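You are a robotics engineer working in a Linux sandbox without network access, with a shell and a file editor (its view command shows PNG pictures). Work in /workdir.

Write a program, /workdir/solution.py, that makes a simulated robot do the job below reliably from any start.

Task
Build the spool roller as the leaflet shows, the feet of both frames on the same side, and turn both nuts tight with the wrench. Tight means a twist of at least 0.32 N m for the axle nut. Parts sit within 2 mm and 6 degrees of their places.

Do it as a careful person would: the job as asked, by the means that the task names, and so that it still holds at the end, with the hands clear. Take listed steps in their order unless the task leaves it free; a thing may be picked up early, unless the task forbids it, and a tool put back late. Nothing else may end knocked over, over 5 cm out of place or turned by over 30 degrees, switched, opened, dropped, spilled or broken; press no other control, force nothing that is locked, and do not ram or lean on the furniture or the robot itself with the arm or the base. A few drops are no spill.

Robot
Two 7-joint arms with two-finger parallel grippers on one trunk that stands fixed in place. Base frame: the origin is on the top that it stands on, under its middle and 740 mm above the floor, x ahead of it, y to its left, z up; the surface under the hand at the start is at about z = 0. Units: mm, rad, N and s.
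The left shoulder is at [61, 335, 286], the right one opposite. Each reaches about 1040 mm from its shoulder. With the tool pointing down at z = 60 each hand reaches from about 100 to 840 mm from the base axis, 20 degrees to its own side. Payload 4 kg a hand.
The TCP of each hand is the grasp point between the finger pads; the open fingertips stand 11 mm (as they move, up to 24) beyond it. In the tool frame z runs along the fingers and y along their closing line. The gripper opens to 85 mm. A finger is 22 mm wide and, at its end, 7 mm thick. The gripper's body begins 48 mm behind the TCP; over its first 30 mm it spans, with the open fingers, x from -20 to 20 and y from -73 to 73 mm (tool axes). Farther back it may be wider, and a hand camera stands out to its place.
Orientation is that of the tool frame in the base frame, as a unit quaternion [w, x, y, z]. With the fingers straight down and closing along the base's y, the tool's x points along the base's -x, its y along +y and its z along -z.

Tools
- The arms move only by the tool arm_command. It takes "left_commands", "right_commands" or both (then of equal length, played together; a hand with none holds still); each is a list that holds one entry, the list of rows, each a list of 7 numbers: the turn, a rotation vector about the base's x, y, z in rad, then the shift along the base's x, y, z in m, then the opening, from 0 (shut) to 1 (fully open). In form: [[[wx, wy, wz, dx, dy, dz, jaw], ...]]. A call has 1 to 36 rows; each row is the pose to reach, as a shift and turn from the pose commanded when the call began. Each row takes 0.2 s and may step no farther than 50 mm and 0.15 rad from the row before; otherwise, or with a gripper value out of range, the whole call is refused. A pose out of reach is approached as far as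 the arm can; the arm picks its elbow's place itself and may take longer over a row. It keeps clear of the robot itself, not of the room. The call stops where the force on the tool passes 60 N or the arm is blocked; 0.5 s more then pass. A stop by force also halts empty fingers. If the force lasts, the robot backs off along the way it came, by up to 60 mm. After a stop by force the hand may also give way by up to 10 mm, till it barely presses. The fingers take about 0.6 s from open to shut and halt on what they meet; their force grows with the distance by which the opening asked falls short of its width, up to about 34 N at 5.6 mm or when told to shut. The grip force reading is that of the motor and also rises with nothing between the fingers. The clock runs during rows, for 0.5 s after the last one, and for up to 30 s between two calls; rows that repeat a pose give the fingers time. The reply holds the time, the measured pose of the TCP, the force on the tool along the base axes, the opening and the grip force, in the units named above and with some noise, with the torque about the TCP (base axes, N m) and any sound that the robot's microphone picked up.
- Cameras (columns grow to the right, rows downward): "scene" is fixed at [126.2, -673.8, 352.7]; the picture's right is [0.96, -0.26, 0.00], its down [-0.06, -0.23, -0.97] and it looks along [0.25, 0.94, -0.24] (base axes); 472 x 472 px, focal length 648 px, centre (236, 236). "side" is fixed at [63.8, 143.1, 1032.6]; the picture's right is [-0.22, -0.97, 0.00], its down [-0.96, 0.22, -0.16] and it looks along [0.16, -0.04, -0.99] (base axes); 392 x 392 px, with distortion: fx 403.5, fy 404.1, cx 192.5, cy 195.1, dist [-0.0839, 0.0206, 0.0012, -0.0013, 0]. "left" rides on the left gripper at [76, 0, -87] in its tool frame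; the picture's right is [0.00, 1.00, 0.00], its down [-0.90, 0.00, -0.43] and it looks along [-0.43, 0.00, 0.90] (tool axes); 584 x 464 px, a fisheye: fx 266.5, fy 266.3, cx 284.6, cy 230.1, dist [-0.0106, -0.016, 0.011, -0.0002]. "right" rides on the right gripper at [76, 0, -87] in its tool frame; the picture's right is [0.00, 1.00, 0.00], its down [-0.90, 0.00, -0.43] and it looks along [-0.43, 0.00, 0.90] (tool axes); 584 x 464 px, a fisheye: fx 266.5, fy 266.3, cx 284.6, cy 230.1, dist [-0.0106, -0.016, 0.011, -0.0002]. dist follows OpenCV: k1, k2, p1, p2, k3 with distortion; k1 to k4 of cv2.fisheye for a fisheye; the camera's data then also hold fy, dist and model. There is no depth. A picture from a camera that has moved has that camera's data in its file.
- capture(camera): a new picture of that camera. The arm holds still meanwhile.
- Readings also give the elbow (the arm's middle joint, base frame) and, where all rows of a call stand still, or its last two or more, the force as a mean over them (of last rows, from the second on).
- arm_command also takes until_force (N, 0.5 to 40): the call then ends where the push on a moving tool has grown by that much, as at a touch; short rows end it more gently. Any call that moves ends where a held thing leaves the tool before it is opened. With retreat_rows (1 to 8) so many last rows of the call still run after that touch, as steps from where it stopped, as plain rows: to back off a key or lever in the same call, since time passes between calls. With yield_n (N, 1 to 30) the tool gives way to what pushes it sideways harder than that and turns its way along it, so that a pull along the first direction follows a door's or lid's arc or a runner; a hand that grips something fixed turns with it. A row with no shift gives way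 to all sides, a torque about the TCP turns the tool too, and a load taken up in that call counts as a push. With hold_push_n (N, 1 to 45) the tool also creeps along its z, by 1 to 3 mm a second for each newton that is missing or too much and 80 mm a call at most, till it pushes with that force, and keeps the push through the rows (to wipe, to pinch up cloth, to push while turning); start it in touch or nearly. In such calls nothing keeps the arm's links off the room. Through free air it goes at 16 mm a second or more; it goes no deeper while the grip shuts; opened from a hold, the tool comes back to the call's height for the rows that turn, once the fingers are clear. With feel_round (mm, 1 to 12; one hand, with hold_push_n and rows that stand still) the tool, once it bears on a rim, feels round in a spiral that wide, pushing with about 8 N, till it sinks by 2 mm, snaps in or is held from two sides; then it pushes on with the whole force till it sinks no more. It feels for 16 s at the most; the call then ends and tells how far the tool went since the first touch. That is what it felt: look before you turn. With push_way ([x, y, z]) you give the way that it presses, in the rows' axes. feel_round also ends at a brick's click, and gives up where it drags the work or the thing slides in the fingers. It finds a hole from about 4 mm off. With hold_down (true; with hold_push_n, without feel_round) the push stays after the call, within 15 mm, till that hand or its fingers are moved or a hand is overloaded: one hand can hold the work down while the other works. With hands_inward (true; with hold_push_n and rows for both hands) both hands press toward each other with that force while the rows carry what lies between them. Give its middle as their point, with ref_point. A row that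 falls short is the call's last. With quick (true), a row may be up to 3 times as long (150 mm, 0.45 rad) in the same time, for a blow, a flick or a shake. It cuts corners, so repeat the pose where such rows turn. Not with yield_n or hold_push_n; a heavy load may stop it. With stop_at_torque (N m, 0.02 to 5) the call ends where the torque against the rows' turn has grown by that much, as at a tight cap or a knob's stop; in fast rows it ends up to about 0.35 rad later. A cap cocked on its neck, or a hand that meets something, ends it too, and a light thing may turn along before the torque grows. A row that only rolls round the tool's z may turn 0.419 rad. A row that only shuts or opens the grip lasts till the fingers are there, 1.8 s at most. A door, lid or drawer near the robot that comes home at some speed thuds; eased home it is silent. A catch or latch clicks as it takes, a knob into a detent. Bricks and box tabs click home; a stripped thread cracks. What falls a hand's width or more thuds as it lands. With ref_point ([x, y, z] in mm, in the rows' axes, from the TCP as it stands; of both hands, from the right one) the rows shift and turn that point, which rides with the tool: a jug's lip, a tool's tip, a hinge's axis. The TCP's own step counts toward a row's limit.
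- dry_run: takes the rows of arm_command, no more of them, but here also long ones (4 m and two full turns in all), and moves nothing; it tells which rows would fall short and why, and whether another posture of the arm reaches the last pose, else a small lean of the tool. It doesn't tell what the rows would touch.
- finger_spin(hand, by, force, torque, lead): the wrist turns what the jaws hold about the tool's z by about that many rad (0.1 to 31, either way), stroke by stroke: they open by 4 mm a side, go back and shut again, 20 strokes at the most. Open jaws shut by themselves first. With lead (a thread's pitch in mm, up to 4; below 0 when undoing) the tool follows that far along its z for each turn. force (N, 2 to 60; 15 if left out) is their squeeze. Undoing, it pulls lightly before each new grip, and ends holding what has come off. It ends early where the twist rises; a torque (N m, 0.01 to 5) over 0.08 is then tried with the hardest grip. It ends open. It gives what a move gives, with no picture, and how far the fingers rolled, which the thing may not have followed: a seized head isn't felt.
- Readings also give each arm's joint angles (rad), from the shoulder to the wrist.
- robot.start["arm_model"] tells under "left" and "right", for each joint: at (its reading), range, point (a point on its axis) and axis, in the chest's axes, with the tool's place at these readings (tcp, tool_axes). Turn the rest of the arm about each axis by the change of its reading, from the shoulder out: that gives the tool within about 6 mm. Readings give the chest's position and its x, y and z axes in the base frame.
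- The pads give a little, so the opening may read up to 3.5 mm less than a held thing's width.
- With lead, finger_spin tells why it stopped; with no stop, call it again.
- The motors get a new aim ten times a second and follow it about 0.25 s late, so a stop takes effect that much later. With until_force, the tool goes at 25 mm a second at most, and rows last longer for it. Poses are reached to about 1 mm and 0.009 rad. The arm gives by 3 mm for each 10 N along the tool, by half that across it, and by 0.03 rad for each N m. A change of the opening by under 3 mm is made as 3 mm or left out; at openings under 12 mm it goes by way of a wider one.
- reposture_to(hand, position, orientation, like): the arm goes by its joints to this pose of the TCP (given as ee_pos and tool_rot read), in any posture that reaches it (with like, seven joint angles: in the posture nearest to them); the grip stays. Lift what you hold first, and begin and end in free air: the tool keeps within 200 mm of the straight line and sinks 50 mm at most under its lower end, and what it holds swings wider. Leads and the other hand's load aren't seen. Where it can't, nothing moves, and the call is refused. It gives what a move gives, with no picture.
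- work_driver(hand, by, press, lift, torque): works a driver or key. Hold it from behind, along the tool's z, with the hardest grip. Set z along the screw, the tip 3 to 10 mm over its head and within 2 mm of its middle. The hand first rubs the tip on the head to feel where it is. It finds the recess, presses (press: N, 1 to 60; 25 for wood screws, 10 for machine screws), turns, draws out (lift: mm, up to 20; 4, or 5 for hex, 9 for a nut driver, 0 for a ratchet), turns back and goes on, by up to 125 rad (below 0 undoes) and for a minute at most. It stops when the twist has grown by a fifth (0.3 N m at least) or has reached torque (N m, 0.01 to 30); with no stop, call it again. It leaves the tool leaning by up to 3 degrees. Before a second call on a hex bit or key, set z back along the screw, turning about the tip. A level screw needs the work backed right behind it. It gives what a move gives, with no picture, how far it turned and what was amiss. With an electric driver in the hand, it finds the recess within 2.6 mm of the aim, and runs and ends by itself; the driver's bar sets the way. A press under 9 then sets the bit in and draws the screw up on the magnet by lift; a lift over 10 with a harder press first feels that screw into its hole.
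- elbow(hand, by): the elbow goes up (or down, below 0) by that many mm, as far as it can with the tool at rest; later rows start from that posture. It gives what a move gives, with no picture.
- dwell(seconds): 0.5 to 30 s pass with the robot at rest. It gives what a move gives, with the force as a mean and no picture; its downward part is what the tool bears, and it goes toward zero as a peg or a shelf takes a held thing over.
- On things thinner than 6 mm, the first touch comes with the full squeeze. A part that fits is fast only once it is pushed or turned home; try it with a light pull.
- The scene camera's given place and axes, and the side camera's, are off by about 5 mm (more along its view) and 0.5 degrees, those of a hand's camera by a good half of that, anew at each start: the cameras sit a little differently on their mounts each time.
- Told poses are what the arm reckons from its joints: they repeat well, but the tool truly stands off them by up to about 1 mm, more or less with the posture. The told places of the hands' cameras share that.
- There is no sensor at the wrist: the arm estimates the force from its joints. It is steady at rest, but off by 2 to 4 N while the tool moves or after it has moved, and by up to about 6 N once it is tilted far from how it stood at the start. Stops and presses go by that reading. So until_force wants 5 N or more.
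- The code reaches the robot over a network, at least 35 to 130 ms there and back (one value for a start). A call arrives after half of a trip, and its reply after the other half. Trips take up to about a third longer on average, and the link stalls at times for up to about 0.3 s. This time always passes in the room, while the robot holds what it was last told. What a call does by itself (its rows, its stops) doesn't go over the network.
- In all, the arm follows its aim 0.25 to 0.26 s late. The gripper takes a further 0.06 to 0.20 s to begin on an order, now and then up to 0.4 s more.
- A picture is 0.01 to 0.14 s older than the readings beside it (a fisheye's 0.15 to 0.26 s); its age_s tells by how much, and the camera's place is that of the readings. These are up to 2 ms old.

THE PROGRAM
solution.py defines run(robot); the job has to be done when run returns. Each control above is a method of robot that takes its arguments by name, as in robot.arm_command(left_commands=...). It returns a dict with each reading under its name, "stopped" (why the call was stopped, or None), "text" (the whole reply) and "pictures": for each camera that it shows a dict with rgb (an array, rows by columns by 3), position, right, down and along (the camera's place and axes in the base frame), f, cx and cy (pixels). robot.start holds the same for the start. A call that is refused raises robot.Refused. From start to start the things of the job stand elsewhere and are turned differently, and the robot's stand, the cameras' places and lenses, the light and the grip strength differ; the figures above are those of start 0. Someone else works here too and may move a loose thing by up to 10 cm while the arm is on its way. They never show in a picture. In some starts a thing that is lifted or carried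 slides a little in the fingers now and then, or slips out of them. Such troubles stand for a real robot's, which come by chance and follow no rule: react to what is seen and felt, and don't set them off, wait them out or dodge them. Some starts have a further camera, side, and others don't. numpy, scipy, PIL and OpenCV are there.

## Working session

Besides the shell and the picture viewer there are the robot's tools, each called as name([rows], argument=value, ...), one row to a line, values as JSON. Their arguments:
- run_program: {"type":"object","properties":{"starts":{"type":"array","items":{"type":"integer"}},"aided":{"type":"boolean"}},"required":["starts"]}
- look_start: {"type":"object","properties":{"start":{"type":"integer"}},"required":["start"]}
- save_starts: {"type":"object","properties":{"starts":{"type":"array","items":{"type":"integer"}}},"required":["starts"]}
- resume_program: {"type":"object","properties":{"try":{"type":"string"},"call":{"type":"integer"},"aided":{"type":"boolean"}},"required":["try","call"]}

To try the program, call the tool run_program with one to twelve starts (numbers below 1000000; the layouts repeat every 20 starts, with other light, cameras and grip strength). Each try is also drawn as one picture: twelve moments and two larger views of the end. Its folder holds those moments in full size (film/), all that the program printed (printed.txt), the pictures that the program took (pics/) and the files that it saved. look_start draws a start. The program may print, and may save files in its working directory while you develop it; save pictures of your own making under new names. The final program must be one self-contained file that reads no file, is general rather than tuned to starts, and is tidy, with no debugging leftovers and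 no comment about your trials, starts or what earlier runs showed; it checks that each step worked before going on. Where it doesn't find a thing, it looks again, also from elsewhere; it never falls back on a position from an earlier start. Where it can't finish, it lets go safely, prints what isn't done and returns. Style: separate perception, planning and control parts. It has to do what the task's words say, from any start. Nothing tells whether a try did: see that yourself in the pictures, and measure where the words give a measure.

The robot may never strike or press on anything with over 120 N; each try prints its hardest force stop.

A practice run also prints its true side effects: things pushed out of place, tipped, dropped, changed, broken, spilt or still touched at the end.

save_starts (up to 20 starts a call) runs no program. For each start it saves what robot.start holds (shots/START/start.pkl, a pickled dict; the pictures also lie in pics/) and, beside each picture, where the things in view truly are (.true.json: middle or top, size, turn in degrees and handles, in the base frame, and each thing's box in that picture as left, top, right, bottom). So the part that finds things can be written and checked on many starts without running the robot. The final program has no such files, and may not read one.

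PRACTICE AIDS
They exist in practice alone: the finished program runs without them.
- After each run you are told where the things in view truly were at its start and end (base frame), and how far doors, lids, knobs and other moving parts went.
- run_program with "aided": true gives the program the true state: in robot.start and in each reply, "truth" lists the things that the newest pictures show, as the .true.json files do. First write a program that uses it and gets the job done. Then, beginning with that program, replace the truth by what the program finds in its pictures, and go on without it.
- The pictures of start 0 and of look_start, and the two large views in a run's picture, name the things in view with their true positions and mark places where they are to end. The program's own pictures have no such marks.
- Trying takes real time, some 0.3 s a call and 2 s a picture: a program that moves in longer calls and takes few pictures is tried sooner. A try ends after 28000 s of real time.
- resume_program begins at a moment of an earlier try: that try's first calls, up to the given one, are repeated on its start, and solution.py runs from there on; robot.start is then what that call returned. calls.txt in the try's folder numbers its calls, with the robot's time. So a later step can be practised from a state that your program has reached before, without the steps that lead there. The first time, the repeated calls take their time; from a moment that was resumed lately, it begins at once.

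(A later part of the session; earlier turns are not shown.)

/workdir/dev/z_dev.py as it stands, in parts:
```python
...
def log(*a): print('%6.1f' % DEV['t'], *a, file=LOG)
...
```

run_program(starts=[120,121,122,123,124,125,126,127,128,129,130,131], aided=true)

```text
start 120: the program ran to its end; ended at 571 s after 408 calls; force stops 0; side effects: sr bearing1 is still touched; picture: runs/009_start120/film.png
truly, at the start (base frame, mm): axle spacer middle [191.0, 289.0, 6.0], turned 90.0 degrees; axle spacer middle [209.0, 186.0, 18.0], turned 121.0 degrees; skate bearing middle [290.0, 378.0, 23.0], turned -90.0 degrees; skate bearing middle [290.0, 328.0, 23.0], turned -90.0 degrees; flanged roller middle [346.0, 262.0, 48.0], turned -43.0 degrees; axle spacer middle [190.0, 319.0, 6.0], turned 89.0 degrees; axle spacer middle [240.0, 161.0, 18.0], turned 140.0 degrees; skate bearing middle [290.0, 278.0, 23.0], turned -90.0 degrees; skate bearing middle [290.0, 228.0, 23.0], turned -90.0 degrees; flanged roller middle [353.0, 96.0, 48.0], turned -175.0 degrees; side frame middle [371.0, -90.0, 28.0], turned -90.0 degrees; axle nut middle [305.0, -40.0, 25.0], turned -90.0 degrees; axle nut middle [305.0, -95.0, 25.0], turned -90.0 degrees; axle frame middle [296.0, 110.0, 70.0], turned -90.0 degrees; roller kit board middle [305.0, 110.0, 13.0], turned -90.0 degrees; roller leaflet middle [558.0, 167.0, 133.0], turned -84.0 degrees
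truly, at the end (base frame, mm): axle spacer middle [191.0, 289.0, 6.0], turned 90.0 degrees; axle spacer middle [305.0, 61.0, 26.0], turned 121.0 degrees; skate bearing middle [306.0, 61.0, 103.0], turned -90.0 degrees; skate bearing middle [306.0, 161.0, 97.0], turned -90.0 degrees; flanged roller middle [306.0, 62.0, 65.0], turned -44.0 degrees; axle spacer middle [190.0, 319.0, 6.0], turned 89.0 degrees; axle spacer middle [305.0, 161.0, 26.0], turned 167.0 degrees; skate bearing middle [305.0, 61.0, 34.0], turned -89.0 degrees; skate bearing middle [305.0, 161.0, 34.0], turned -72.0 degrees; flanged roller middle [306.0, 161.0, 66.0], turned -174.0 degrees; side frame middle [371.0, -90.0, 28.0], turned -90.0 degrees; axle nut middle [305.0, -40.0, 25.0], turned -90.0 degrees; axle nut middle [305.0, -95.0, 25.0], turned -90.0 degrees; axle frame middle [296.0, 111.0, 70.0], turned -90.0 degrees; roller kit board middle [305.0, 110.0, 13.0], turned -90.0 degrees; spanner middle [237.0, -85.0, 28.0], turned -90.0 degrees
found14 |rspac h1.4 |rspac h1.0 |rbear h91.3 [the right arm fell short of its pose] h- h89.7 [the right arm fell short of its pose] h- h89.5 [the right arm fell short of its pose] h- h89.3 [the right arm fell short of its pose] h- h89.0 [the right arm fell short of its pose] h89.4 h-1.2 |rbear h91.2 h0.0 |rroll h0.9 |rroll h8.7 PUSH5.4 h8.4 PUSH5.6 h7.7 h-4.3 |rbear/8 h27.5 h-0.2 |rbear/16 h29.0 [the right arm fell short of its pose] ABORT t=571 wall=1465

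start 121: the program ran to its end; ended at 558 s after 378 calls; force stops 0; side effects: none; picture: runs/009_start121/film.png
truly, at the start (base frame, mm): axle spacer middle [139.0, 53.0, 6.0], turned 89.0 degrees; axle spacer middle [238.0, 359.0, 4.0], turned -46.0 degrees; skate bearing middle [240.0, 278.0, 23.0], turned -90.0 degrees; skate bearing middle [240.0, 228.0, 23.0], turned -90.0 degrees; flanged roller middle [298.0, 284.0, 48.0], turned -46.0 degrees; axle spacer middle [192.0, -42.0, 18.0], turned 154.0 degrees; axle spacer middle [174.0, -11.0, 18.0], turned -19.0 degrees; skate bearing middle [240.0, 178.0, 23.0], turned -90.0 degrees; skate bearing middle [240.0, 128.0, 23.0], turned -90.0 degrees; flanged roller middle [337.0, -64.0, 48.0], turned -14.0 degrees; side frame middle [321.0, -190.0, 28.0], turned -90.0 degrees; axle nut middle [255.0, -140.0, 25.0], turned -90.0 degrees; axle nut middle [255.0, -195.0, 25.0], turned -90.0 degrees; roller leaflet middle [504.0, -71.0, 133.0], turned -92.0 degrees; axle frame middle [246.0, 10.0, 70.0], turned -90.0 degrees; roller kit board middle [255.0, 10.0, 13.0], turned -90.0 degrees
truly, at the end (base frame, mm): axle spacer middle [139.0, 53.0, 6.0], turned 89.0 degrees; axle spacer middle [238.0, 359.0, 4.0], turned -46.0 degrees; skate bearing middle [255.0, -40.0, 96.0], turned -120.0 degrees; skate bearing middle [255.0, 60.0, 96.0], turned -104.0 degrees; flanged roller middle [255.0, -40.0, 65.0], turned -60.0 degrees; axle spacer middle [256.0, -40.0, 26.0], turned 118.0 degrees; axle spacer middle [255.0, 60.0, 26.0], turned -44.0 degrees; skate bearing middle [256.0, -40.0, 33.0], turned -105.0 degrees; skate bearing middle [255.0, 60.0, 33.0], turned -119.0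 degrees; flanged roller middle [255.0, 60.0, 65.0], turned -14.0 degrees; side frame middle [321.0, -190.0, 28.0], turned -90.0 degrees; axle nut middle [255.0, -140.0, 25.0], turned -90.0 degrees; axle nut middle [255.0, -195.0, 25.0], turned -90.0 degrees; axle frame middle [246.0, 10.0, 70.0], turned -89.0 degrees; roller kit board middle [255.0, 10.0, 13.0], turned -90.0 degrees; spanner middle [187.0, -185.0, 28.0], turned -90.0 degrees
found14 |rspac h0.7 [found no way to take the spacer] h- h- h- |rspac h2.1 |rbear h92.2 h1.6 |rbear h94.3 PUSH4.8 h0.5 |rroll h-0.8 |rroll h-0.1 |rbear h31.5 h1.2 |rbear h29.4 h0.1 [found no way to take the spacer] h- h- h- [found no way to take the spacer] h- h- h- [found no way to take the spacer] h- h- h- [found no way to take the spacer] h- h- h- [found no way to take the spacer] ABORT t=558 wall=1322

start 122: the program ran to its end; ended at 640 s after 423 calls; force stops 0; side effects: none; picture: runs/009_start122/film.png
truly, at the start (base frame, mm): axle spacer middle [237.0, -15.0, 18.0], turned 179.0 degrees; axle spacer middle [188.0, -18.0, 4.0], turned 135.0 degrees; skate bearing middle [290.0, 178.0, 23.0], turned -90.0 degrees; skate bearing middle [290.0, 128.0, 23.0], turned -90.0 degrees; flanged roller middle [383.0, -106.0, 48.0], turned 142.0 degrees; axle spacer middle [250.0, -167.0, 18.0], turned 110.0 degrees; axle spacer middle [356.0, 215.0, 6.0], turned 0.0 degrees; skate bearing middle [290.0, 78.0, 23.0], turned -90.0 degrees; skate bearing middle [290.0, 28.0, 23.0], turned -90.0 degrees; flanged roller middle [392.0, 89.0, 48.0], turned -61.0 degrees; side frame middle [371.0, -290.0, 28.0], turned -90.0 degrees; axle nut middle [305.0, -240.0, 25.0], turned -90.0 degrees; axle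 nut middle [305.0, -295.0, 25.0], turned -90.0 degrees; roller leaflet middle [549.0, -185.0, 133.0], turned -95.0 degrees; axle frame middle [296.0, -90.0, 70.0], turned -90.0 degrees; roller kit board middle [305.0, -90.0, 13.0], turned -90.0 degrees
truly, at the end (base frame, mm): axle spacer middle [305.0, -41.0, 26.0], turned 155.0 degrees; axle spacer middle [305.0, -140.0, 26.0], turned 90.0 degrees; skate bearing middle [305.0, -140.0, 96.0], turned -120.0 degrees; skate bearing middle [305.0, -40.0, 96.0], turned -104.0 degrees; flanged roller middle [305.0, -40.0, 65.0], turned 142.0 degrees; axle spacer middle [304.0, -41.0, 104.0], turned 140.0 degrees; axle spacer middle [356.0, 215.0, 6.0], turned 0.0 degrees; skate bearing middle [305.0, -140.0, 33.0], turned -104.0 degrees; skate bearing middle [305.0, -40.0, 33.0], turned -104.0 degrees; flanged roller middle [305.0, -140.0, 65.0], turned -90.0 degrees; side frame middle [371.0, -290.0, 28.0], turned -90.0 degrees; axle nut middle [305.0, -240.0, 25.0], turned -90.0 degrees; axle nut middle [305.0, -295.0, 25.0], turned -90.0 degrees; axle frame middle [296.0, -91.0, 70.0], turned -90.0 degrees; roller kit board middle [305.0, -90.0, 13.0], turned -90.0 degrees; spanner middle [237.0, -285.0, 28.0], turned -90.0 degrees
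found14 |rspac h0.8 |rspac h0.6 |rbear h92.3 h0.8 |rbear h91.7 h0.6 |rroll h-0.7 |rroll h-1.0 |rbear h28.0 h0.0 |rbear h29.4 h-0.0 |lspac h-0.9 [found no way to take the spacer] h- h- h- [found no way to take the spacer] h- h- h- [found no way to take the spacer] h- h- h- [found no way to take the spacer] h- h- h- [found no way to take the spacer] h- h- h- [found no way to take the spacer] ABORT t=640 wall=1504

start 123: the program ran to its end; ended at 573 s after 357 calls; force stops 0; side effects: none; picture: runs/009_start123/film.png
truly, at the start (base frame, mm): axle spacer middle [343.0, 367.0, 4.0], turned 148.0 degrees; axle spacer middle [158.0, 142.0, 18.0], turned -43.0 degrees; skate bearing middle [240.0, 328.0, 23.0], turned -90.0 degrees; skate bearing middle [240.0, 278.0, 23.0], turned -90.0 degrees; flanged roller middle [352.0, 95.0, 48.0], turned 59.0 degrees; axle spacer middle [152.0, -54.0, 18.0], turned -70.0 degrees; axle spacer middle [151.0, 57.0, 18.0], turned 41.0 degrees; skate bearing middle [240.0, 228.0, 23.0], turned -90.0 degrees; skate bearing middle [240.0, 178.0, 23.0], turned -90.0 degrees; flanged roller middle [401.0, 183.0, 17.0], turned 91.0 degrees; side frame middle [321.0, -140.0, 28.0], turned -90.0 degrees; axle nut middle [255.0, -90.0, 25.0], turned -90.0 degrees; axle nut middle [255.0, -145.0, 25.0], turned -90.0 degrees; roller leaflet middle [539.0, 123.0, 133.0], turned -88.0 degrees; axle frame middle [246.0, 60.0, 70.0], turned -90.0 degrees; roller kit board middle [255.0, 60.0, 13.0], turned -90.0 degrees
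truly, at the end (base frame, mm): axle spacer middle [343.0, 367.0, 4.0], turned 148.0 degrees; axle spacer middle [255.0, 10.0, 26.0], turned -38.0 degrees; skate bearing middle [240.0, 328.0, 23.0], turned -90.0 degrees; skate bearing middle [240.0, 278.0, 23.0], turned -90.0 degrees; flanged roller middle [256.0, 110.0, 65.0], turned 75.0 degrees; axle spacer middle [152.0, -54.0, 18.0], turned -70.0 degrees; skate bearing middle [254.0, 10.0, 33.0], turned -105.0 degrees; skate bearing middle [255.0, 110.0, 34.0], turned -89.0 degrees; flanged roller middle [400.0, 184.0, 17.0], turned 91.0 degrees; side frame middle [321.0, -140.0, 28.0], turned -90.0 degrees; axle nut middle [255.0, -90.0, 25.0], turned -90.0 degrees; axle nut middle [255.0, -145.0, 25.0], turned -90.0 degrees; roller leaflet middle [539.0, 123.0, 133.0], turned -88.0 degrees; roller kit board middle [255.0, 60.0, 13.0], turned -90.0 degrees; axle frame middle [246.0, 60.0, 70.0], turned -90.0 degrees; spanner middle [187.0, -135.0, 28.0], turned -90.0 degrees
found14 |rspac h-0.1 |rspac h1.4 |rbear h90.7 h0.1 |rbear h93.9 h0.1 |rroll h0.4 |rroll*/-36 [the fingers missed the roller] h- h- h- |rroll*/48 [the fingers missed the roller] h- h- h- |rroll*/-36 [the fingers missed the roller] h- h- h- |rroll*/48 [the fingers missed the roller] h- h- h- |rroll*/-36 [the fingers missed the roller] h- h- h- |rroll*/48 [the fingers missed the roller] ABORT t=573 wall=1050

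start 124: the program ran to its end; ended at 542 s after 393 calls; force stops 0; side effects: sr bearing1 is still touched; picture: runs/009_start124/film.png
truly, at the start (base frame, mm): axle spacer middle [358.0, 217.0, 4.0], turned -31.0 degrees; axle spacer middle [252.0, 0.0, 18.0], turned 68.0 degrees; skate bearing middle [290.0, 178.0, 23.0], turned -90.0 degrees; skate bearing middle [290.0, 128.0, 23.0], turned -90.0 degrees; flanged roller middle [379.0, 101.0, 48.0], turned -126.0 degrees; axle spacer middle [187.0, 108.0, 4.0], turned -19.0 degrees; axle spacer middle [186.0, 189.0, 4.0], turned -127.0 degrees; skate bearing middle [290.0, 78.0, 23.0], turned -90.0 degrees; skate bearing middle [290.0, 28.0, 23.0], turned -90.0 degrees; flanged roller middle [371.0, -144.0, 48.0], turned 125.0 degrees; side frame middle [371.0, -290.0, 28.0], turned -90.0 degrees; axle nut middle [305.0, -240.0, 25.0], turned -90.0 degrees; axle nut middle [305.0, -295.0, 25.0], turned -90.0 degrees; roller leaflet middle [563.0, -211.0, 133.0], turned -98.0 degrees; axle frame middle [296.0, -90.0, 70.0], turned -90.0 degrees; roller kit board middle [305.0, -90.0, 13.0], turned -90.0 degrees
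truly, at the end (base frame, mm): axle spacer middle [358.0, 217.0, 4.0], turned -31.0 degrees; skate bearing middle [305.0, -142.0, 124.0], turned -118.0 degrees; skate bearing middle [305.0, -42.0, 98.0], turned -105.0 degrees; flanged roller middle [305.0, -141.0, 65.0], turned -157.0 degrees; axle spacer middle [186.0, 189.0, 4.0], turned -127.0 degrees; skate bearing middle [305.0, -141.0, 33.0], turned -106.0 degrees; skate bearing middle [305.0, -41.0, 35.0], turned -106.0 degrees; flanged roller middle [305.0, -41.0, 67.0], turned 138.0 degrees; side frame middle [371.0, -290.0, 28.0], turned -90.0 degrees; axle nut middle [305.0, -240.0, 25.0], turned -90.0 degrees; axle nut middle [305.0, -295.0, 25.0], turned -90.0 degrees; axle frame middle [296.0, -91.0, 71.0], turned -90.0 degrees; roller kit board middle [305.0, -90.0, 13.0], turned -90.0 degrees; spanner middle [237.0, -285.0, 28.0], turned -90.0 degrees; roller leaflet middle [563.0, -211.0, 133.0], turned -98.0 degrees
found14 |rspac h0.2 |rspac PROBE1.3 h-0.7 |rbear h92.1 h0.2 |rbear h90.6 h-0.7 |lroll HAND1.6 h-0.7 |lroll h-1.1 |lbear h27.2 h-0.7 |lbear/-8 h31.5 [the left arm fell short of its pose] h- h27.7 [the left arm fell short of its pose] h27.9 [the left arm fell short of its pose] h27.7 [the left arm fell short of its pose] h- h27.4 [the left arm fell short of its pose] h27.6 [the left arm fell short of its pose] ABORT t=542 wall=1400

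start 125: the program ran to its end; ended at 464 s after 309 calls; force stops 0; side effects: none; picture: runs/009_start125/film.png
truly, at the start (base frame, mm): axle spacer middle [255.0, 257.0, 18.0], turned -79.0 degrees; axle spacer middle [241.0, -28.0, 18.0], turned -2.0 degrees; skate bearing middle [290.0, 278.0, 23.0], turned -90.0 degrees; skate bearing middle [290.0, 228.0, 23.0], turned -90.0 degrees; flanged roller middle [449.0, 118.0, 17.0], turned -91.0 degrees; axle spacer middle [175.0, -98.0, 4.0], turned -114.0 degrees; axle spacer middle [231.0, -78.0, 18.0], turned -167.0 degrees; skate bearing middle [290.0, 178.0, 23.0], turned -90.0 degrees; skate bearing middle [290.0, 128.0, 23.0], turned -90.0 degrees; flanged roller middle [402.0, -64.0, 48.0], turned -175.0 degrees; side frame middle [371.0, -190.0, 28.0], turned -90.0 degrees; axle nut middle [305.0, -140.0, 25.0], turned -90.0 degrees; axle nut middle [305.0, -195.0, 25.0], turned -90.0 degrees; roller leaflet middle [583.0, 25.0, 133.0], turned -91.0 degrees; spanner middle [237.0, -185.0, 28.0], turned -90.0 degrees; axle frame middle [296.0, 10.0, 70.0], turned -90.0 degrees
truly, at the end (base frame, mm): axle spacer middle [255.0, 257.0, 18.0], turned -79.0 degrees; axle spacer middle [305.0, 60.0, 26.0], turned 5.0 degrees; skate bearing middle [290.0, 278.0, 23.0], turned -90.0 degrees; skate bearing middle [290.0, 228.0, 23.0], turned -90.0 degrees; flanged roller middle [449.0, 118.0, 17.0], turned -91.0 degrees; axle spacer middle [175.0, -98.0, 4.0], turned -114.0 degrees; axle spacer middle [305.0, -39.0, 26.0], turned -170.0 degrees; skate bearing middle [305.0, -40.0, 33.0], turned -105.0 degrees; skate bearing middle [304.0, 60.0, 35.0], turned -89.0 degrees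; flanged roller middle [304.0, 61.0, 66.0], turned -159.0 degrees; side frame middle [371.0, -190.0, 28.0], turned -90.0 degrees; axle nut middle [305.0, -140.0, 25.0], turned -90.0 degrees; axle nut middle [305.0, -195.0, 25.0], turned -90.0 degrees; roller leaflet middle [583.0, 25.0, 133.0], turned -91.0 degrees; roller kit board middle [305.0, 10.0, 13.0], turned -90.0 degrees; axle frame middle [296.0, 10.0, 70.0], turned -90.0 degrees
found14 |rspac h0.1 |rspac h0.9 |rbear h94.8 [the right arm fell short of its pose] h93.3 [the right arm fell short of its pose] h1.9 |rbear h90.2 h1.0 |rroll h0.5 |rroll*/-36 [the fingers missed the roller] h- h- h- |rroll*/-36 [the fingers missed the roller] h- h- h- |rroll*/12 [the fingers missed the roller] h- h- h- |rroll*/-36 [the fingers missed the roller] ABORT t=464 wall=908

start 126: the program ran to its end; ended at 739 s after 518 calls; force stops 0; side effects: none; picture: runs/009_start126/film.png
truly, at the start (base frame, mm): axle spacer middle [172.0, -98.0, 18.0], turned 147.0 degrees; axle spacer middle [183.0, -51.0, 18.0], turned 23.0 degrees; skate bearing middle [240.0, 178.0, 23.0], turned -90.0 degrees; skate bearing middle [240.0, 128.0, 23.0], turned -90.0 degrees; flanged roller middle [388.0, 175.0, 34.0], turned 28.0 degrees; axle spacer middle [150.0, -168.0, 18.0], turned -178.0 degrees; axle spacer middle [200.0, -14.0, 18.0], turned -23.0 degrees; skate bearing middle [240.0, 78.0, 23.0], turned -90.0 degrees; skate bearing middle [240.0, 28.0, 23.0], turned -90.0 degrees; flanged roller middle [306.0, -163.0, 48.0], turned 17.0 degrees; side frame middle [321.0, -290.0, 28.0], turned -90.0 degrees; axle nut middle [255.0, -240.0, 25.0], turned -90.0 degrees; axle nut middle [255.0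, -295.0, 25.0], turned -90.0 degrees; roller leaflet middle [536.0, -69.0, 133.0], turned -88.0 degrees; teal t-shirt middle [242.0, -583.0, 44.0], its own corners (two of the hem, then the upper outer ends) [[250.0, -677.0, 3.0], [223.0, -573.0, 2.0], [371.0, -664.0, 12.0], [183.0, -652.0, 1.0]], the middle of its top edge [275.0, -473.0, 5.0], 12% lying open; axle frame middle [246.0, -90.0, 70.0], turned -90.0 degrees
truly, at the end (base frame, mm): axle spacer middle [256.0, -40.0, 26.0], turned 15.0 degrees; skate bearing middle [255.0, -141.0, 96.0], turned -121.0 degrees; skate bearing middle [256.0, -41.0, 96.0], turned -91.0 degrees; flanged roller middle [256.0, -140.0, 65.0], turned -1.0 degrees; axle spacer middle [255.0, -141.0, 104.0], turned -163.0 degrees; axle spacer middle [255.0, -140.0, 26.0], turned -75.0 degrees; skate bearing middle [255.0, -141.0, 33.0], turned -121.0 degrees; skate bearing middle [256.0, -40.0, 33.0], turned -105.0 degrees; flanged roller middle [256.0, -40.0, 65.0], turned 32.0 degrees; side frame middle [246.0, -91.0, 112.0], turned -90.0 degrees; axle nut middle [255.0, -240.0, 25.0], turned -90.0 degrees; axle nut middle [255.0, -295.0, 25.0], turned -90.0 degrees; axle frame middle [246.0, -90.0, 70.0], turned -90.0 degrees; roller kit board middle [255.0, -90.0, 13.0], turned -90.0 degrees; spanner middle [187.0, -285.0, 28.0], turned -90.0 degrees; roller leaflet middle [536.0, -69.0, 133.0], turned -88.0 degrees
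found14 |rspac h-0.2 |rspac h1.1 |rbear h91.4 h-0.4 |rbear h91.1 [found no way to push the part down] |rroll h30.6 h-1.1 |lroll h-0.3 |lroll HAND2.4 h1.3 |lbear/-8 h29.6 h-1.1 |lbear/-8 HAND2.3 h- h29.3 h-0.2 |lspac h0.6 |lspac PROBE1.3 h0.7 |lside NOFRAME NOFRAME NOFRAME MOVED(None) [found no way to take the side frame] NOFRAME NOFRAME NOFRAME [found no way to take the side frame] NOFRAME NOFRAME NOFRAME [found no way to take the side frame] NOFRAME NOFRAME NOFRAME [found no way to take the side frame] NOFRAME NOFRAME NOFRAME [found no way to take the side frame] ABORT t=739 wall=1591

start 127: the program ran to its end; ended at 502 s after 330 calls; force stops 0; side effects: none; picture: runs/009_start127/film.png
truly, at the start (base frame, mm): axle spacer middle [309.0, 345.0, 18.0], turned -71.0 degrees; axle spacer middle [189.0, 341.0, 18.0], turned 157.0 degrees; skate bearing middle [240.0, 328.0, 23.0], turned -90.0 degrees; skate bearing middle [240.0, 278.0, 23.0], turned -90.0 degrees; flanged roller middle [398.0, 50.0, 23.0], turned 124.0 degrees; axle spacer middle [176.0, -40.0, 18.0], turned 128.0 degrees; axle spacer middle [168.0, -72.0, 18.0], turned 92.0 degrees; skate bearing middle [240.0, 228.0, 23.0], turned -90.0 degrees; skate bearing middle [240.0, 178.0, 23.0], turned -90.0 degrees; flanged roller middle [335.0, 213.0, 48.0], turned -66.0 degrees; side frame middle [321.0, -140.0, 28.0], turned -90.0 degrees; axle nut middle [255.0, -90.0, 25.0], turned -90.0 degrees; axle nut middle [255.0, -145.0, 25.0], turned -90.0 degrees; roller leaflet middle [527.0, 75.0, 133.0], turned -90.0 degrees; axle frame middle [246.0, 60.0, 70.0], turned -90.0 degrees; roller kit board middle [255.0, 60.0, 13.0], turned -90.0 degrees
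truly, at the end (base frame, mm): axle spacer middle [309.0, 345.0, 18.0], turned -71.0 degrees; axle spacer middle [189.0, 341.0, 18.0], turned 157.0 degrees; skate bearing middle [240.0, 328.0, 23.0], turned -90.0 degrees; skate bearing middle [240.0, 278.0, 23.0], turned -90.0 degrees; flanged roller middle [398.0, 52.0, 22.0], turned 119.0 degrees; axle spacer middle [254.0, 110.0, 26.0], turned -172.0 degrees; axle spacer middle [256.0, 10.0, 26.0], turned 119.0 degrees; skate bearing middle [256.0, 10.0, 34.0], turned -106.0 degrees; skate bearing middle [254.0, 110.0, 35.0], turned -91.0 degrees; flanged roller middle [255.0, 111.0, 67.0], turned -50.0 degrees; side frame middle [321.0, -140.0, 28.0], turned -90.0 degrees; axle nut middle [255.0, -90.0, 25.0], turned -90.0 degrees; axle nut middle [255.0, -145.0, 25.0], turned -90.0 degrees; roller leaflet middle [527.0, 75.0, 133.0], turned -89.0 degrees; roller kit board middle [255.0, 60.0, 13.0], turned -90.0 degrees; axle frame middle [246.0, 60.0, 70.0], turned -89.0 degrees
found14 |rspac h-0.1 |rspac/-8 h-0.0 |rbear h93.7 [the right arm fell short of its pose] h- h90.6 [the right arm fell short of its pose] h- h90.4 [the right arm fell short of its pose] h2.6 h0.8 |rbear h90.9 h0.4 |rroll*/-36 [the fingers missed the roller] h- h- h- |rroll h2.7 h-3.0 |rroll*/-36 [the fingers missed the roller] h- h- h- MOVED(None) |rroll*/12 [the fingers missed the roller] ABORT t=502 wall=1141

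start 128: the program ran to its end; ended at 586 s after 358 calls; force stops 0; side effects: none; picture: runs/009_start128/film.png
truly, at the start (base frame, mm): axle spacer middle [218.0, 368.0, 4.0], turned -11.0 degrees; axle spacer middle [284.0, 369.0, 4.0], turned 128.0 degrees; skate bearing middle [240.0, 328.0, 23.0], turned -90.0 degrees; skate bearing middle [240.0, 278.0, 23.0], turned -90.0 degrees; flanged roller middle [401.0, 290.0, 17.0], turned 94.0 degrees; axle spacer middle [202.0, 220.0, 18.0], turned 50.0 degrees; axle spacer middle [182.0, -3.0, 18.0], turned -99.0 degrees; skate bearing middle [240.0, 228.0, 23.0], turned -90.0 degrees; skate bearing middle [240.0, 178.0, 23.0], turned -90.0 degrees; flanged roller middle [310.0, 164.0, 48.0], turned 66.0 degrees; side frame middle [321.0, -140.0, 28.0], turned -90.0 degrees; axle nut middle [255.0, -90.0, 25.0], turned -90.0 degrees; axle nut middle [255.0, -145.0, 25.0], turned -90.0 degrees; roller leaflet middle [504.0, 11.0, 133.0], turned -96.0 degrees; axle frame middle [246.0, 60.0, 70.0], turned -90.0 degrees; roller kit board middle [255.0, 60.0, 13.0], turned -90.0 degrees
truly, at the end (base frame, mm): axle spacer middle [218.0, 368.0, 4.0], turned -11.0 degrees; axle spacer middle [284.0, 369.0, 4.0], turned 128.0 degrees; skate bearing middle [240.0, 329.0, 23.0], turned -90.0 degrees; skate bearing middle [240.0, 279.0, 23.0], turned -90.0 degrees; flanged roller middle [401.0, 291.0, 17.0], turned 92.0 degrees; axle spacer middle [255.0, 12.0, 26.0], turned 60.0 degrees; axle spacer middle [255.0, 111.0, 26.0], turned -75.0 degrees; skate bearing middle [255.0, 12.0, 33.0], turned -105.0 degrees; skate bearing middle [255.0, 112.0, 34.0], turned -89.0 degrees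; flanged roller middle [257.0, 112.0, 66.0], turned 66.0 degrees; side frame middle [321.0, -139.0, 28.0], turned -90.0 degrees; axle nut middle [255.0, -89.0, 25.0], turned -90.0 degrees; axle nut middle [255.0, -144.0, 25.0], turned -90.0 degrees; roller kit board middle [255.0, 61.0, 13.0], turned -90.0 degrees; axle frame middle [246.0, 61.0, 70.0], turned -90.0 degrees; roller leaflet middle [504.0, 11.0, 133.0], turned -96.0 degrees
found14 |rspac h0.8 |rspac PROBE1.3 h1.1 |rbear h91.5 h0.6 |rbear h91.7 h0.3 |rroll h0.7 |rroll*/48 [the fingers missed the roller] h- h- h- |rroll*/-36 [the fingers missed the roller] h- h- h- |rroll*/-36 [the fingers missed the roller] h- h- h- |rroll*/48 [the fingers missed the roller] h- h- h- |rroll*/-36 [the fingers missed the roller] h- h- h- |rroll*/48 [the fingers missed the roller] ABORT t=586 wall=1048

start 129: the program ran to its end; ended at 550 s after 391 calls; force stops 0; side effects: none; picture: runs/009_start129/film.png
truly, at the start (base frame, mm): axle spacer middle [220.0, -85.0, 18.0], turned -20.0 degrees; axle spacer middle [231.0, 34.0, 18.0], turned 124.0 degrees; skate bearing middle [290.0, 178.0, 23.0], turned -90.0 degrees; skate bearing middle [290.0, 128.0, 23.0], turned -90.0 degrees; flanged roller middle [409.0, 72.0, 48.0], turned -112.0 degrees; axle spacer middle [206.0, -28.0, 18.0], turned -133.0 degrees; axle spacer middle [185.0, 204.0, 6.0], turned 110.0 degrees; skate bearing middle [290.0, 78.0, 23.0], turned -90.0 degrees; skate bearing middle [290.0, 28.0, 23.0], turned -90.0 degrees; flanged roller middle [410.0, -88.0, 48.0], turned -61.0 degrees; side frame middle [371.0, -290.0, 28.0], turned -90.0 degrees; axle nut middle [305.0, -240.0, 25.0], turned -90.0 degrees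; axle nut middle [305.0, -295.0, 25.0], turned -90.0 degrees; roller leaflet middle [579.0, -166.0, 133.0], turned -97.0 degrees; spanner middle [237.0, -285.0, 28.0], turned -90.0 degrees; axle frame middle [296.0, -90.0, 70.0], turned -90.0 degrees
truly, at the end (base frame, mm): axle spacer middle [233.0, 9.0, 18.0], turned -26.0 degrees; axle spacer middle [305.0, -40.0, 26.0], turned 85.0 degrees; skate bearing middle [306.0, -140.0, 96.0], turned -121.0 degrees; skate bearing middle [306.0, -40.0, 96.0], turned -104.0 degrees; flanged roller middle [305.0, -139.0, 65.0], turned -121.0 degrees; axle spacer middle [305.0, -140.0, 26.0], turned -172.0 degrees; axle spacer middle [185.0, 204.0, 6.0], turned 110.0 degrees; skate bearing middle [305.0, -140.0, 33.0], turned -121.0 degrees; skate bearing middle [306.0, -40.0, 33.0], turned -106.0 degrees; flanged roller middle [306.0, -40.0, 65.0], turned -61.0 degrees; side frame middle [371.0, -290.0, 28.0], turned -90.0 degrees; axle nut middle [305.0, -240.0, 25.0], turned -90.0 degrees; axle nut middle [305.0, -295.0, 25.0], turned -90.0 degrees; axle frame middle [296.0, -90.0, 70.0], turned -90.0 degrees; roller kit board middle [305.0, -90.0, 13.0], turned -90.0 degrees; spanner middle [237.0, -285.0, 28.0], turned -90.0 degrees
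found14 |rspac [the fingers missed the spacer] h- h- h- |rspac h1.3 |rspac h-0.5 |rbear h94.2 h0.3 |rbear h93.9 h-0.0 |rroll h-0.6 |rroll h-0.4 |rbear h26.9 h-0.1 |rbear h29.7 h-0.4 [found no way to take the spacer] h- h- h- [found no way to take the spacer] h- h- h- [found no way to take the spacer] h- h- h- [found no way to take the spacer] h- h- h- [found no way to take the spacer] ABORT t=550 wall=1401

start 130: the program ran to its end; ended at 397 s after 270 calls; force stops 0; side effects: none; picture: runs/009_start130/film.png
truly, at the start (base frame, mm): axle spacer middle [227.0, -3.0, 18.0], turned 179.0 degrees; axle spacer middle [282.0, 279.0, 7.0], turned -146.0 degrees; skate bearing middle [290.0, 228.0, 23.0], turned -90.0 degrees; skate bearing middle [290.0, 178.0, 23.0], turned -90.0 degrees; flanged roller middle [472.0, 184.0, 18.0], turned -98.0 degrees; axle spacer middle [185.0, 131.0, 4.0], turned -136.0 degrees; axle spacer middle [186.0, 177.0, 4.0], turned 95.0 degrees; skate bearing middle [290.0, 128.0, 23.0], turned -90.0 degrees; skate bearing middle [290.0, 78.0, 23.0], turned -90.0 degrees; flanged roller middle [393.0, -3.0, 48.0], turned -84.0 degrees; side frame middle [371.0, -240.0, 28.0], turned -90.0 degrees; axle nut middle [305.0, -190.0, 25.0], turned -90.0 degrees; axle nut middle [305.0, -245.0, 25.0], turned -90.0 degrees; roller leaflet middle [557.0, -58.0, 133.0], turned -93.0 degrees; axle frame middle [296.0, -40.0, 70.0], turned -90.0 degrees; roller kit board middle [305.0, -40.0, 13.0], turned -90.0 degrees
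truly, at the end (base frame, mm): axle spacer middle [305.0, 10.0, 26.0], turned -180.0 degrees; axle spacer middle [282.0, 279.0, 7.0], turned -146.0 degrees; skate bearing middle [290.0, 228.0, 23.0], turned -90.0 degrees; skate bearing middle [290.0, 178.0, 23.0], turned -90.0 degrees; flanged roller middle [472.0, 184.0, 18.0], turned -98.0 degrees; axle spacer middle [305.0, -90.0, 26.0], turned -165.0 degrees; axle spacer middle [186.0, 177.0, 4.0], turned 95.0 degrees; skate bearing middle [305.0, -90.0, 33.0], turned -105.0 degrees; skate bearing middle [305.0, 10.0, 34.0], turned -106.0 degrees; flanged roller middle [304.0, 11.0, 65.0], turned -84.0 degrees; side frame middle [371.0, -240.0, 28.0], turned -90.0 degrees; axle nut middle [305.0, -190.0, 25.0], turned -90.0 degrees; axle nut middle [305.0, -245.0, 25.0], turned -90.0 degrees; axle frame middle [296.0, -40.0, 70.0], turned -90.0 degrees; roller kit board middle [305.0, -40.0, 13.0], turned -90.0 degrees; spanner middle [237.0, -235.0, 28.0], turned -90.0 degrees
found14 |rspac h0.3 |rspac h-0.1 |rbear h91.9 h0.7 |rbear h94.2 PUSH5.1 h0.2 |rroll h-3.3 [found no way to take the roller] h- h- h- [found no way to take the roller] h- h- h- [found no way to take the roller] h- h- h- [found no way to take the roller] h- h- h- [found no way to take the roller] h- h- h- [found no way to take the roller] ABORT t=396 wall=799

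start 131: the program ran to its end; ended at 257 s after 176 calls; force stops 0; side effects: sr bearing4 is still touched; picture: runs/009_start131/film.png
truly, at the start (base frame, mm): axle spacer middle [233.0, 49.0, 4.0], turned 141.0 degrees; axle spacer middle [637.0, -65.0, 18.0], turned 31.0 degrees; skate bearing middle [272.0, -60.0, 23.0], turned 0.0 degrees; skate bearing middle [322.0, -60.0, 23.0], turned 0.0 degrees; flanged roller middle [417.0, 101.0, 18.0], turned 0.0 degrees; axle spacer middle [233.0, -56.0, 4.0], turned -155.0 degrees; axle spacer middle [592.0, -105.0, 18.0], turned -75.0 degrees; skate bearing middle [372.0, -60.0, 23.0], turned 0.0 degrees; skate bearing middle [422.0, -60.0, 23.0], turned 0.0 degrees; flanged roller middle [627.0, 23.0, 48.0], turned -137.0 degrees; side frame middle [740.0, 21.0, 28.0], turned 0.0 degrees; axle nut middle [690.0, -45.0, 25.0], turned 0.0 degrees; axle nut middle [745.0, -45.0, 25.0], turned 0.0 degrees; axle frame middle [540.0, -54.0, 70.0], turned 0.0 degrees; roller leaflet middle [582.0, 232.0, 133.0], turned 0.0 degrees; roller kit board middle [540.0, -45.0, 13.0], turned 0.0 degrees
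truly, at the end (base frame, mm): axle spacer middle [233.0, 49.0, 4.0], turned 141.0 degrees; axle spacer middle [590.0, -45.0, 26.0], turned 30.0 degrees; skate bearing middle [272.0, -60.0, 23.0], turned 0.0 degrees; skate bearing middle [322.0, -60.0, 23.0], turned 0.0 degrees; flanged roller middle [417.0, 101.0, 18.0], turned 0.0 degrees; axle spacer middle [233.0, -56.0, 4.0], turned -155.0 degrees; axle spacer middle [490.0, -45.0, 26.0], turned -59.0 degrees; skate bearing middle [372.0, -60.0, 23.0], turned 0.0 degrees; skate bearing middle [491.0, -44.0, 124.0], turned 9.0 degrees; flanged roller middle [627.0, 23.0, 48.0], turned -137.0 degrees; side frame middle [740.0, 21.0, 28.0], turned 0.0 degrees; axle nut middle [690.0, -45.0, 25.0], turned 0.0 degrees; axle nut middle [745.0, -45.0, 25.0], turned 0.0 degrees; axle frame middle [540.0, -54.0, 70.0], turned 0.0 degrees; roller kit board middle [540.0, -45.0, 13.0], turned 0.0 degrees; spanner middle [735.0, -113.0, 28.0], turned 0.0 degrees
found14 |rspac h0.6 |rspac h-0.0 |rbear h94.5 [the right arm fell short of its pose] h- h92.0 [the right arm fell short of its pose] h- h90.6 [the right arm fell short of its pose] h- h90.3 [the right arm fell short of its pose] h- h90.4 [the right arm fell short of its pose] h- h90.3 [the right arm fell short of its pose] ABORT t=257 wall=576
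```

```bash
cd /workdir/runs; grep -n -B14 -A3 -m1 "fell short" 009_start131/log.txt | cut -c1-230; echo; grep -n -B10 -A1 -m1 "fell short" 009_start124/log.txt | cut -c1-230; grep -n -B8 -A1 -m1 "fell short" 009_start120/log.txt | cut -c1-230
```

```text
143- 153.1 r go<thread_on<mount<build [490.3 -43.8 149.7] y-224.9 t-0.3 r105 F [-4.8 -1.2 15.7] T [-0.16  0.14  0.1 ] w 21.1  ["right joints allow a turn about the tool's z of: [2.443, -5.236]"] W258
144- 153.9 r nudge<thread_on<mount<build [490.4 -44.2 149.6] y-224.9 t-0.3 r105 F [-3.  -0.1  8.9] T [-0.09  0.09  0.12] w 21.1  ["right joints allow a turn about the tool's z of: [2.443, -5.236]"] W261
145- 155.2 r nudge<grip<release<thread_on [490.4 -44.1 149.5] y-224.9 t-0.3 r105 F [-0.1  1.3 -1.4] T [-0.04  0.04  0.11] w 31.4  ["right joints allow a turn about the tool's z of: [2.443, -5.236]"] W266
146- 156.2 r go<rise<clear_axle<thread_on [490.1 -44.1 158.7] y-224.9 t-0.0 r104 F [-0.6  1.4 -1.8] T [-0.11 -0.15 -0.17] w 31.4  ["right joints allow a turn about the tool's z of: [2.443, -5.236]"] W267
147- 157.2 r inspect<mount<build<run [490.1 -44.2 158.5] y-224.9 t-0.0 r104 F [-0.6  1.4 -1.8] T [-0.11 -0.14 -0.15] w 31.4   W268
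148- 157.2 look 19
149- 157.2 refit True axle frame [540.58 -45.22  17.66] up s0.89 truth-est [-0.55  0.22  0.34] tilt 0 yaw -0.18
150- 157.2 height bearing [490.58 -45.06  33.16] up s0.00 truth-est [-0.58  0.06 94.84] tilt 0
151- 157.2 ## h94.5
152- 161.2 r travel<push_home<mount<build [490.  -45.3 164.6] y-150.2 t-0.2 r169 F [-0.4  0.3 -1.2] T [ 0.1  -0.1  -0.17] w 0.0  ["right joints allow a turn about the tool's z of: [3.84, -3.84]"] W273
153- 162.1 r go<settle<push_home<mount [491.1 -44.8 159.3] y-149.7 t0.1 r170 F [-0.3  0.7 -1.3] T [-0.13 -0.06  0.02] w 0.0  ["right joints allow a turn about the tool's z of: [3.84, -3.84]"] W275
154- 163.1 r go<settle<push_home<mount [490.5 -45.4 159.5] y-150.2 t0.1 r169 F [ 0.1  0.6 -1.3] T [ 0.02 -0.11  0.  ] w 0.0  ["right joints allow a turn about the tool's z of: [3.84, -3.84]"] W276
155- 164.0 r go<settle<push_home<mount [490.4 -44.5 159.8] y-149.8 t-0.0 r169 F [ 0.2  0.8 -1.5] T [0.09 0.   0.01] w 0.0  ["right joints allow a turn about the tool's z of: [3.84, -3.84]"] W277
156- 166.8 r touch<push<push_home<mount [490.6 -44.4 155.6] y-149.9 t0.1 r169 F [-9.8 -3.7 31.3] T [-0.2   0.33  0.02] w 0.0  ["right joints allow a turn about the tool's z of: [3.84, -3.84]"] W289
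157: 166.8 ## [the right arm fell short of its pose]
158- 166.8 PRINT Trying again: the right arm fell short of its pose.
159- 168.2 r nudge<grip<release<free_hand [491.  -44.4 156. ] y-149.9 t0.2 r169 F [-0.2  1.3 -0.3] T [-0.04 -0.05 -0.02] w 7.9  ["right joints allow a turn about the tool's z of: [3.84, -3.84]"] W295
160- 169.1 r go<rise<clear_axle<free_hand [491.5 -45.  154.3] y-149.7 t0.3 r170 F [-2.3 -0.1 14.4] T [-0.15  0.04  0.05] w 7.9  ["right joints allow a turn about the tool's z of: [3.84, -3.84]"] W300

431- 462.9 l inspect<mount<build<run [ 308.4 -141.5  159.7] y-209.9 t-7.9 r219 F [ 0.3 -0.6  0.9] T [ 0.01  0.03 -0.07] w 32.9   W1070
432- 462.9 look 45
433- 462.9 refit True axle frame [305.96 -90.85  18.28] up s0.74 truth-est [-0.96 -0.12 -0.28] tilt 0 yaw -89.87
434- 462.9 height bearing [ 306.08 -140.85   96.78] up s0.00 truth-est [-1.08 -0.15 31.22] tilt 0
435- 462.9 ## h31.5
436- 465.7 l travel<push_home<mount<build [ 306.3 -140.7  164.7] y-240.0 t0.1 r197 F [1.6 1.  0.1] T [-0.1   0.27 -0.02] w 0.0  ["left joints allow a turn about the tool's z of: [3.84, -3.665]"] W1075
437- 466.7 l go<settle<push_home<mount [ 306.5 -141.2  159.8] y-239.9 t0.1 r197 F [1.  0.7 0.4] T [-0.05  0.12  0.15] w 0.0  ["left joints allow a turn about the tool's z of: [3.84, -3.665]"] W1076
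438- 467.8 l go<settle<push_home<mount [ 305.3 -140.6  159.9] y-239.9 t0.1 r197 F [ 1.7 -0.8  1.1] T [0.1  0.23 0.15] w 0.0  ["left joints allow a turn about the tool's z of: [3.84, -3.665]"] W1077
439- 468.8 l go<settle<push_home<mount [ 306.4 -140.5  160.1] y-239.9 t-0.2 r197 F [ 1.7 -0.6  0.3] T [0.05 0.18 0.2 ] w 0.0  ["left joints allow a turn about the tool's z of: [3.84, -3.665]"] W1078
440- 471.5 l touch<push<push_home<mount [ 307.  -143.4  152.6] y-240.0 t0.7 r197 F [-2.2  6.5 26. ] T [-0.06 -0.02  0.19] w 0.0  ["left joints allow a turn about the tool's z of: [3.84, -3.665]"] W1094
441: 471.5 ## [the left arm fell short of its pose]
442- 471.5 PRINT Trying again: the left arm fell short of its pose.
140- 145.8 look 19
141- 145.8 refit True axle frame [304.59 108.88  17.69] up s0.81 truth-est [0.41 1.07 0.31] tilt 0 yaw -90.32
142- 145.8 height bearing [304.87 158.88  33.19] up s0.00 truth-est [ 0.13  1.12 92.81] tilt 0
143- 145.8 ## h91.3
144- 148.8 r travel<push_home<mount<build [304.7 158.9 163.8] y-120.0 t-0.1 r189 F [0.9 0.8 0.2] T [0.03 0.16 0.06] w 0.0  ["right joints allow a turn about the tool's z of: [3.665, -3.84]"] W239
145- 149.8 r go<settle<push_home<mount [305.1 159.1 156.7] y-120.0 t0.0 r190 F [-0.1  0.7 -0.6] T [-0.04 -0.03  0.09] w 0.0  ["right joints allow a turn about the tool's z of: [3.665, -3.84]"] W240
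146- 150.8 r go<settle<push_home<mount [305.  159.  156.6] y-120.0 t-0.1 r190 F [-0.3  0.7 -0.3] T [-0.05 -0.05  0.08] w 0.0  ["right joints allow a turn about the tool's z of: [3.665, -3.84]"] W241
147- 153.6 r touch<push<push_home<mount [306.  161.6 152.2] y-119.9 t0.6 r191 F [-1.8 -2.2 24.8] T [-0.21  0.01  0.19] w 0.0  ["right joints allow a turn about the tool's z of: [3.665, -3.84]"] W254
148: 153.6 ## [the right arm fell short of its pose]
149- 153.6 PRINT Trying again: the right arm fell short of its pose.
```

```bash
cd /workdir/runs; cat > ../dev/lg.sh <<'E'
#!/bin/bash
# lg.sh run_start from to
sed -E 's/\["(right|left) joints allow[^"]*"\]//; s/<mount|<build|<run//g; s/ +/ /g; s/\[ /[/g; s/ \]/]/g' /workdir/runs/$1/log.txt | awk -v a=$2 -v b=$3 '$1>=a && $1<=b' | cut -c1-${4:-200}
E
chmod +x ../dev/lg.sh; ../dev/lg.sh 009_start131 128 153.5; ls 009_start131; tail -n 8 009_start131/calls.txt | cut -c1-300
```

```text
 130.7 r travel<take<fetch [421.9 -60.3 120.] y-210.0 t0.1 r114 F [-0.7 0.3 0.2] T [-0.13 -0.06 0.01] w 32.7 W218
 131.7 r take<fetch [421.9 -60.3 120.2] y-210.0 t0.1 r114 F [-0.7 0.3 0.2] T [-0.12 -0.06 0.01] w 32.7 W219
 131.7 look 17
 131.7 look_again bearing [422.35 -60.18 22.5] up s0.96 truth-est [-0.35 0.18 0.5] tilt 0 moved 0.3
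 131.7 ## |rbear
 131.7 grasp Pose(place=array([422.35, -60.18, 44.15]), yaw=np.float64(2.356194490192345), tilt=np.float64(0.0)) [0. 0. 21.65] 0.057007913327111304
 133.9 r go<settle<pick<take [422.4 -60.3 120.2] y-224.9 t0.0 r102 F [-0.8 0.7 -0.5] T [-0.13 -0.07 -0.03] w 32.7 W224
 134.8 r go<settle<pick<take [422.6 -60.4 120.1] y-224.9 t-0.3 r102 F [-1. 0.6 -0.1] T [-0.15 -0.11 0.] w 32.7 W225
 135.8 r go<settle<pick<take [422.4 -60.3 120.1] y-224.9 t0.3 r102 F [-0.5 0.2 -0.8] T [-0.07 -0.12 -0.02] w 32.7 W226
 139.7 r touch<pick<take<fetch [422.3 -60.6 43.9] y-225.4 t0.0 r102 F [-0.1 -0.1 -1.] T [0.03 0.03 -0.12] w 32.7 W230
 140.7 r go<settle<pick<take [422.3 -59.6 44.6] y-224.9 t-0.3 r102 F [0.3 0.4 -1.2] T [-0.03 0.02 -0.2] w 32.7 W231
 141.6 r go<settle<pick<take [422.4 -60.2 43.8] y-224.9 t0.0 r102 F [0.3 0.3 -0.9] T [-0.01 0.06 -0.28] w 32.7 W232
 142.5 r go<settle<pick<take [422.4 -60.3 43.7] y-224.9 t0.0 r102 F [0.3 0.3 -0.9] T [0. 0.07 -0.28] w 32.7 W233
 143.5 r nudge<grip<pick<take [422.4 -59.9 43.9] y-224.9 t0.4 r102 F [-0.1 0.6 0.3] T [0.01 -0.11 -0.38] w 21.1 W236
 144.8 r go<rise<pick<take [422.5 -60.7 60.3] y-224.9 t-0.0 r102 F [-1.3 0.1 -1.2] T [0.1 -0.31 -0.21] w 21.1 W238
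 147.2 r travel<hover<thread_on [489.9 -45.7 164.6] y-224.9 t-0.0 r105 F [-0.8 0.7 -1.5] T [-0.14 -0.12 0.04] w 21.1 W242
 148.3 r hover<thread_on [489.7 -45.7 164.5] y-224.9 t-0.0 r105 F [-0.8 0.8 -1.6] T [-0.11 -0.13 0.05] w 21.1 W245
 148.3 look 18
 148.3 refit True axle frame [540.46 -45.45 17.66] up s0.87 truth-est [-0.44 0.45 0.34] tilt 0 yaw -0.12
 148.3 in_hand [-0.13 0. 21.2] -> [0.89 0.12 21.2] bearing [490.24 -46.36 143.3] up s0.64 truth-est [-0.24 1.36 -0.3] tilt 0
 149.3 r go<settle<thread_on [490.5 -44. 153.9] y-224.9 t0.4 r104 F [-1. 1. -1.9] T [-0.05 -0.09 0.07] w 21.1 W247
 150.2 r go<settle<thread_on [489.8 -44. 153.5] y-225.4 t-0.0 r104 F [-0.2 1.1 -1.7] T [-0.07 0.03 0.11] w 21.1 W249
 151.2 r go<settle<thread_on [489.8 -45.3 153.5] y-224.9 t0.1 r105 F [-0.1 1.3 -1.6] T [-0.01 0.04 0.04] w 21.1 W250
 153.1 r go<thread_on [490.3 -43.8 149.7] y-224.9 t-0.3 r105 F [-4.8 -1.2 15.7] T [-0.16 0.14 0.1] w 21.1 W258
calls.txt
film
film.png
log.txt
looks.pkl
pics
printed.txt
solution.py
169 247.2 s arm_command
170 248.2 s dwell
171 248.3 s capture
172 251.8 s arm_command
173 252.8 s arm_command
174 253.7 s arm_command
175 254.7 s arm_command
176 257.4 s arm_command
```

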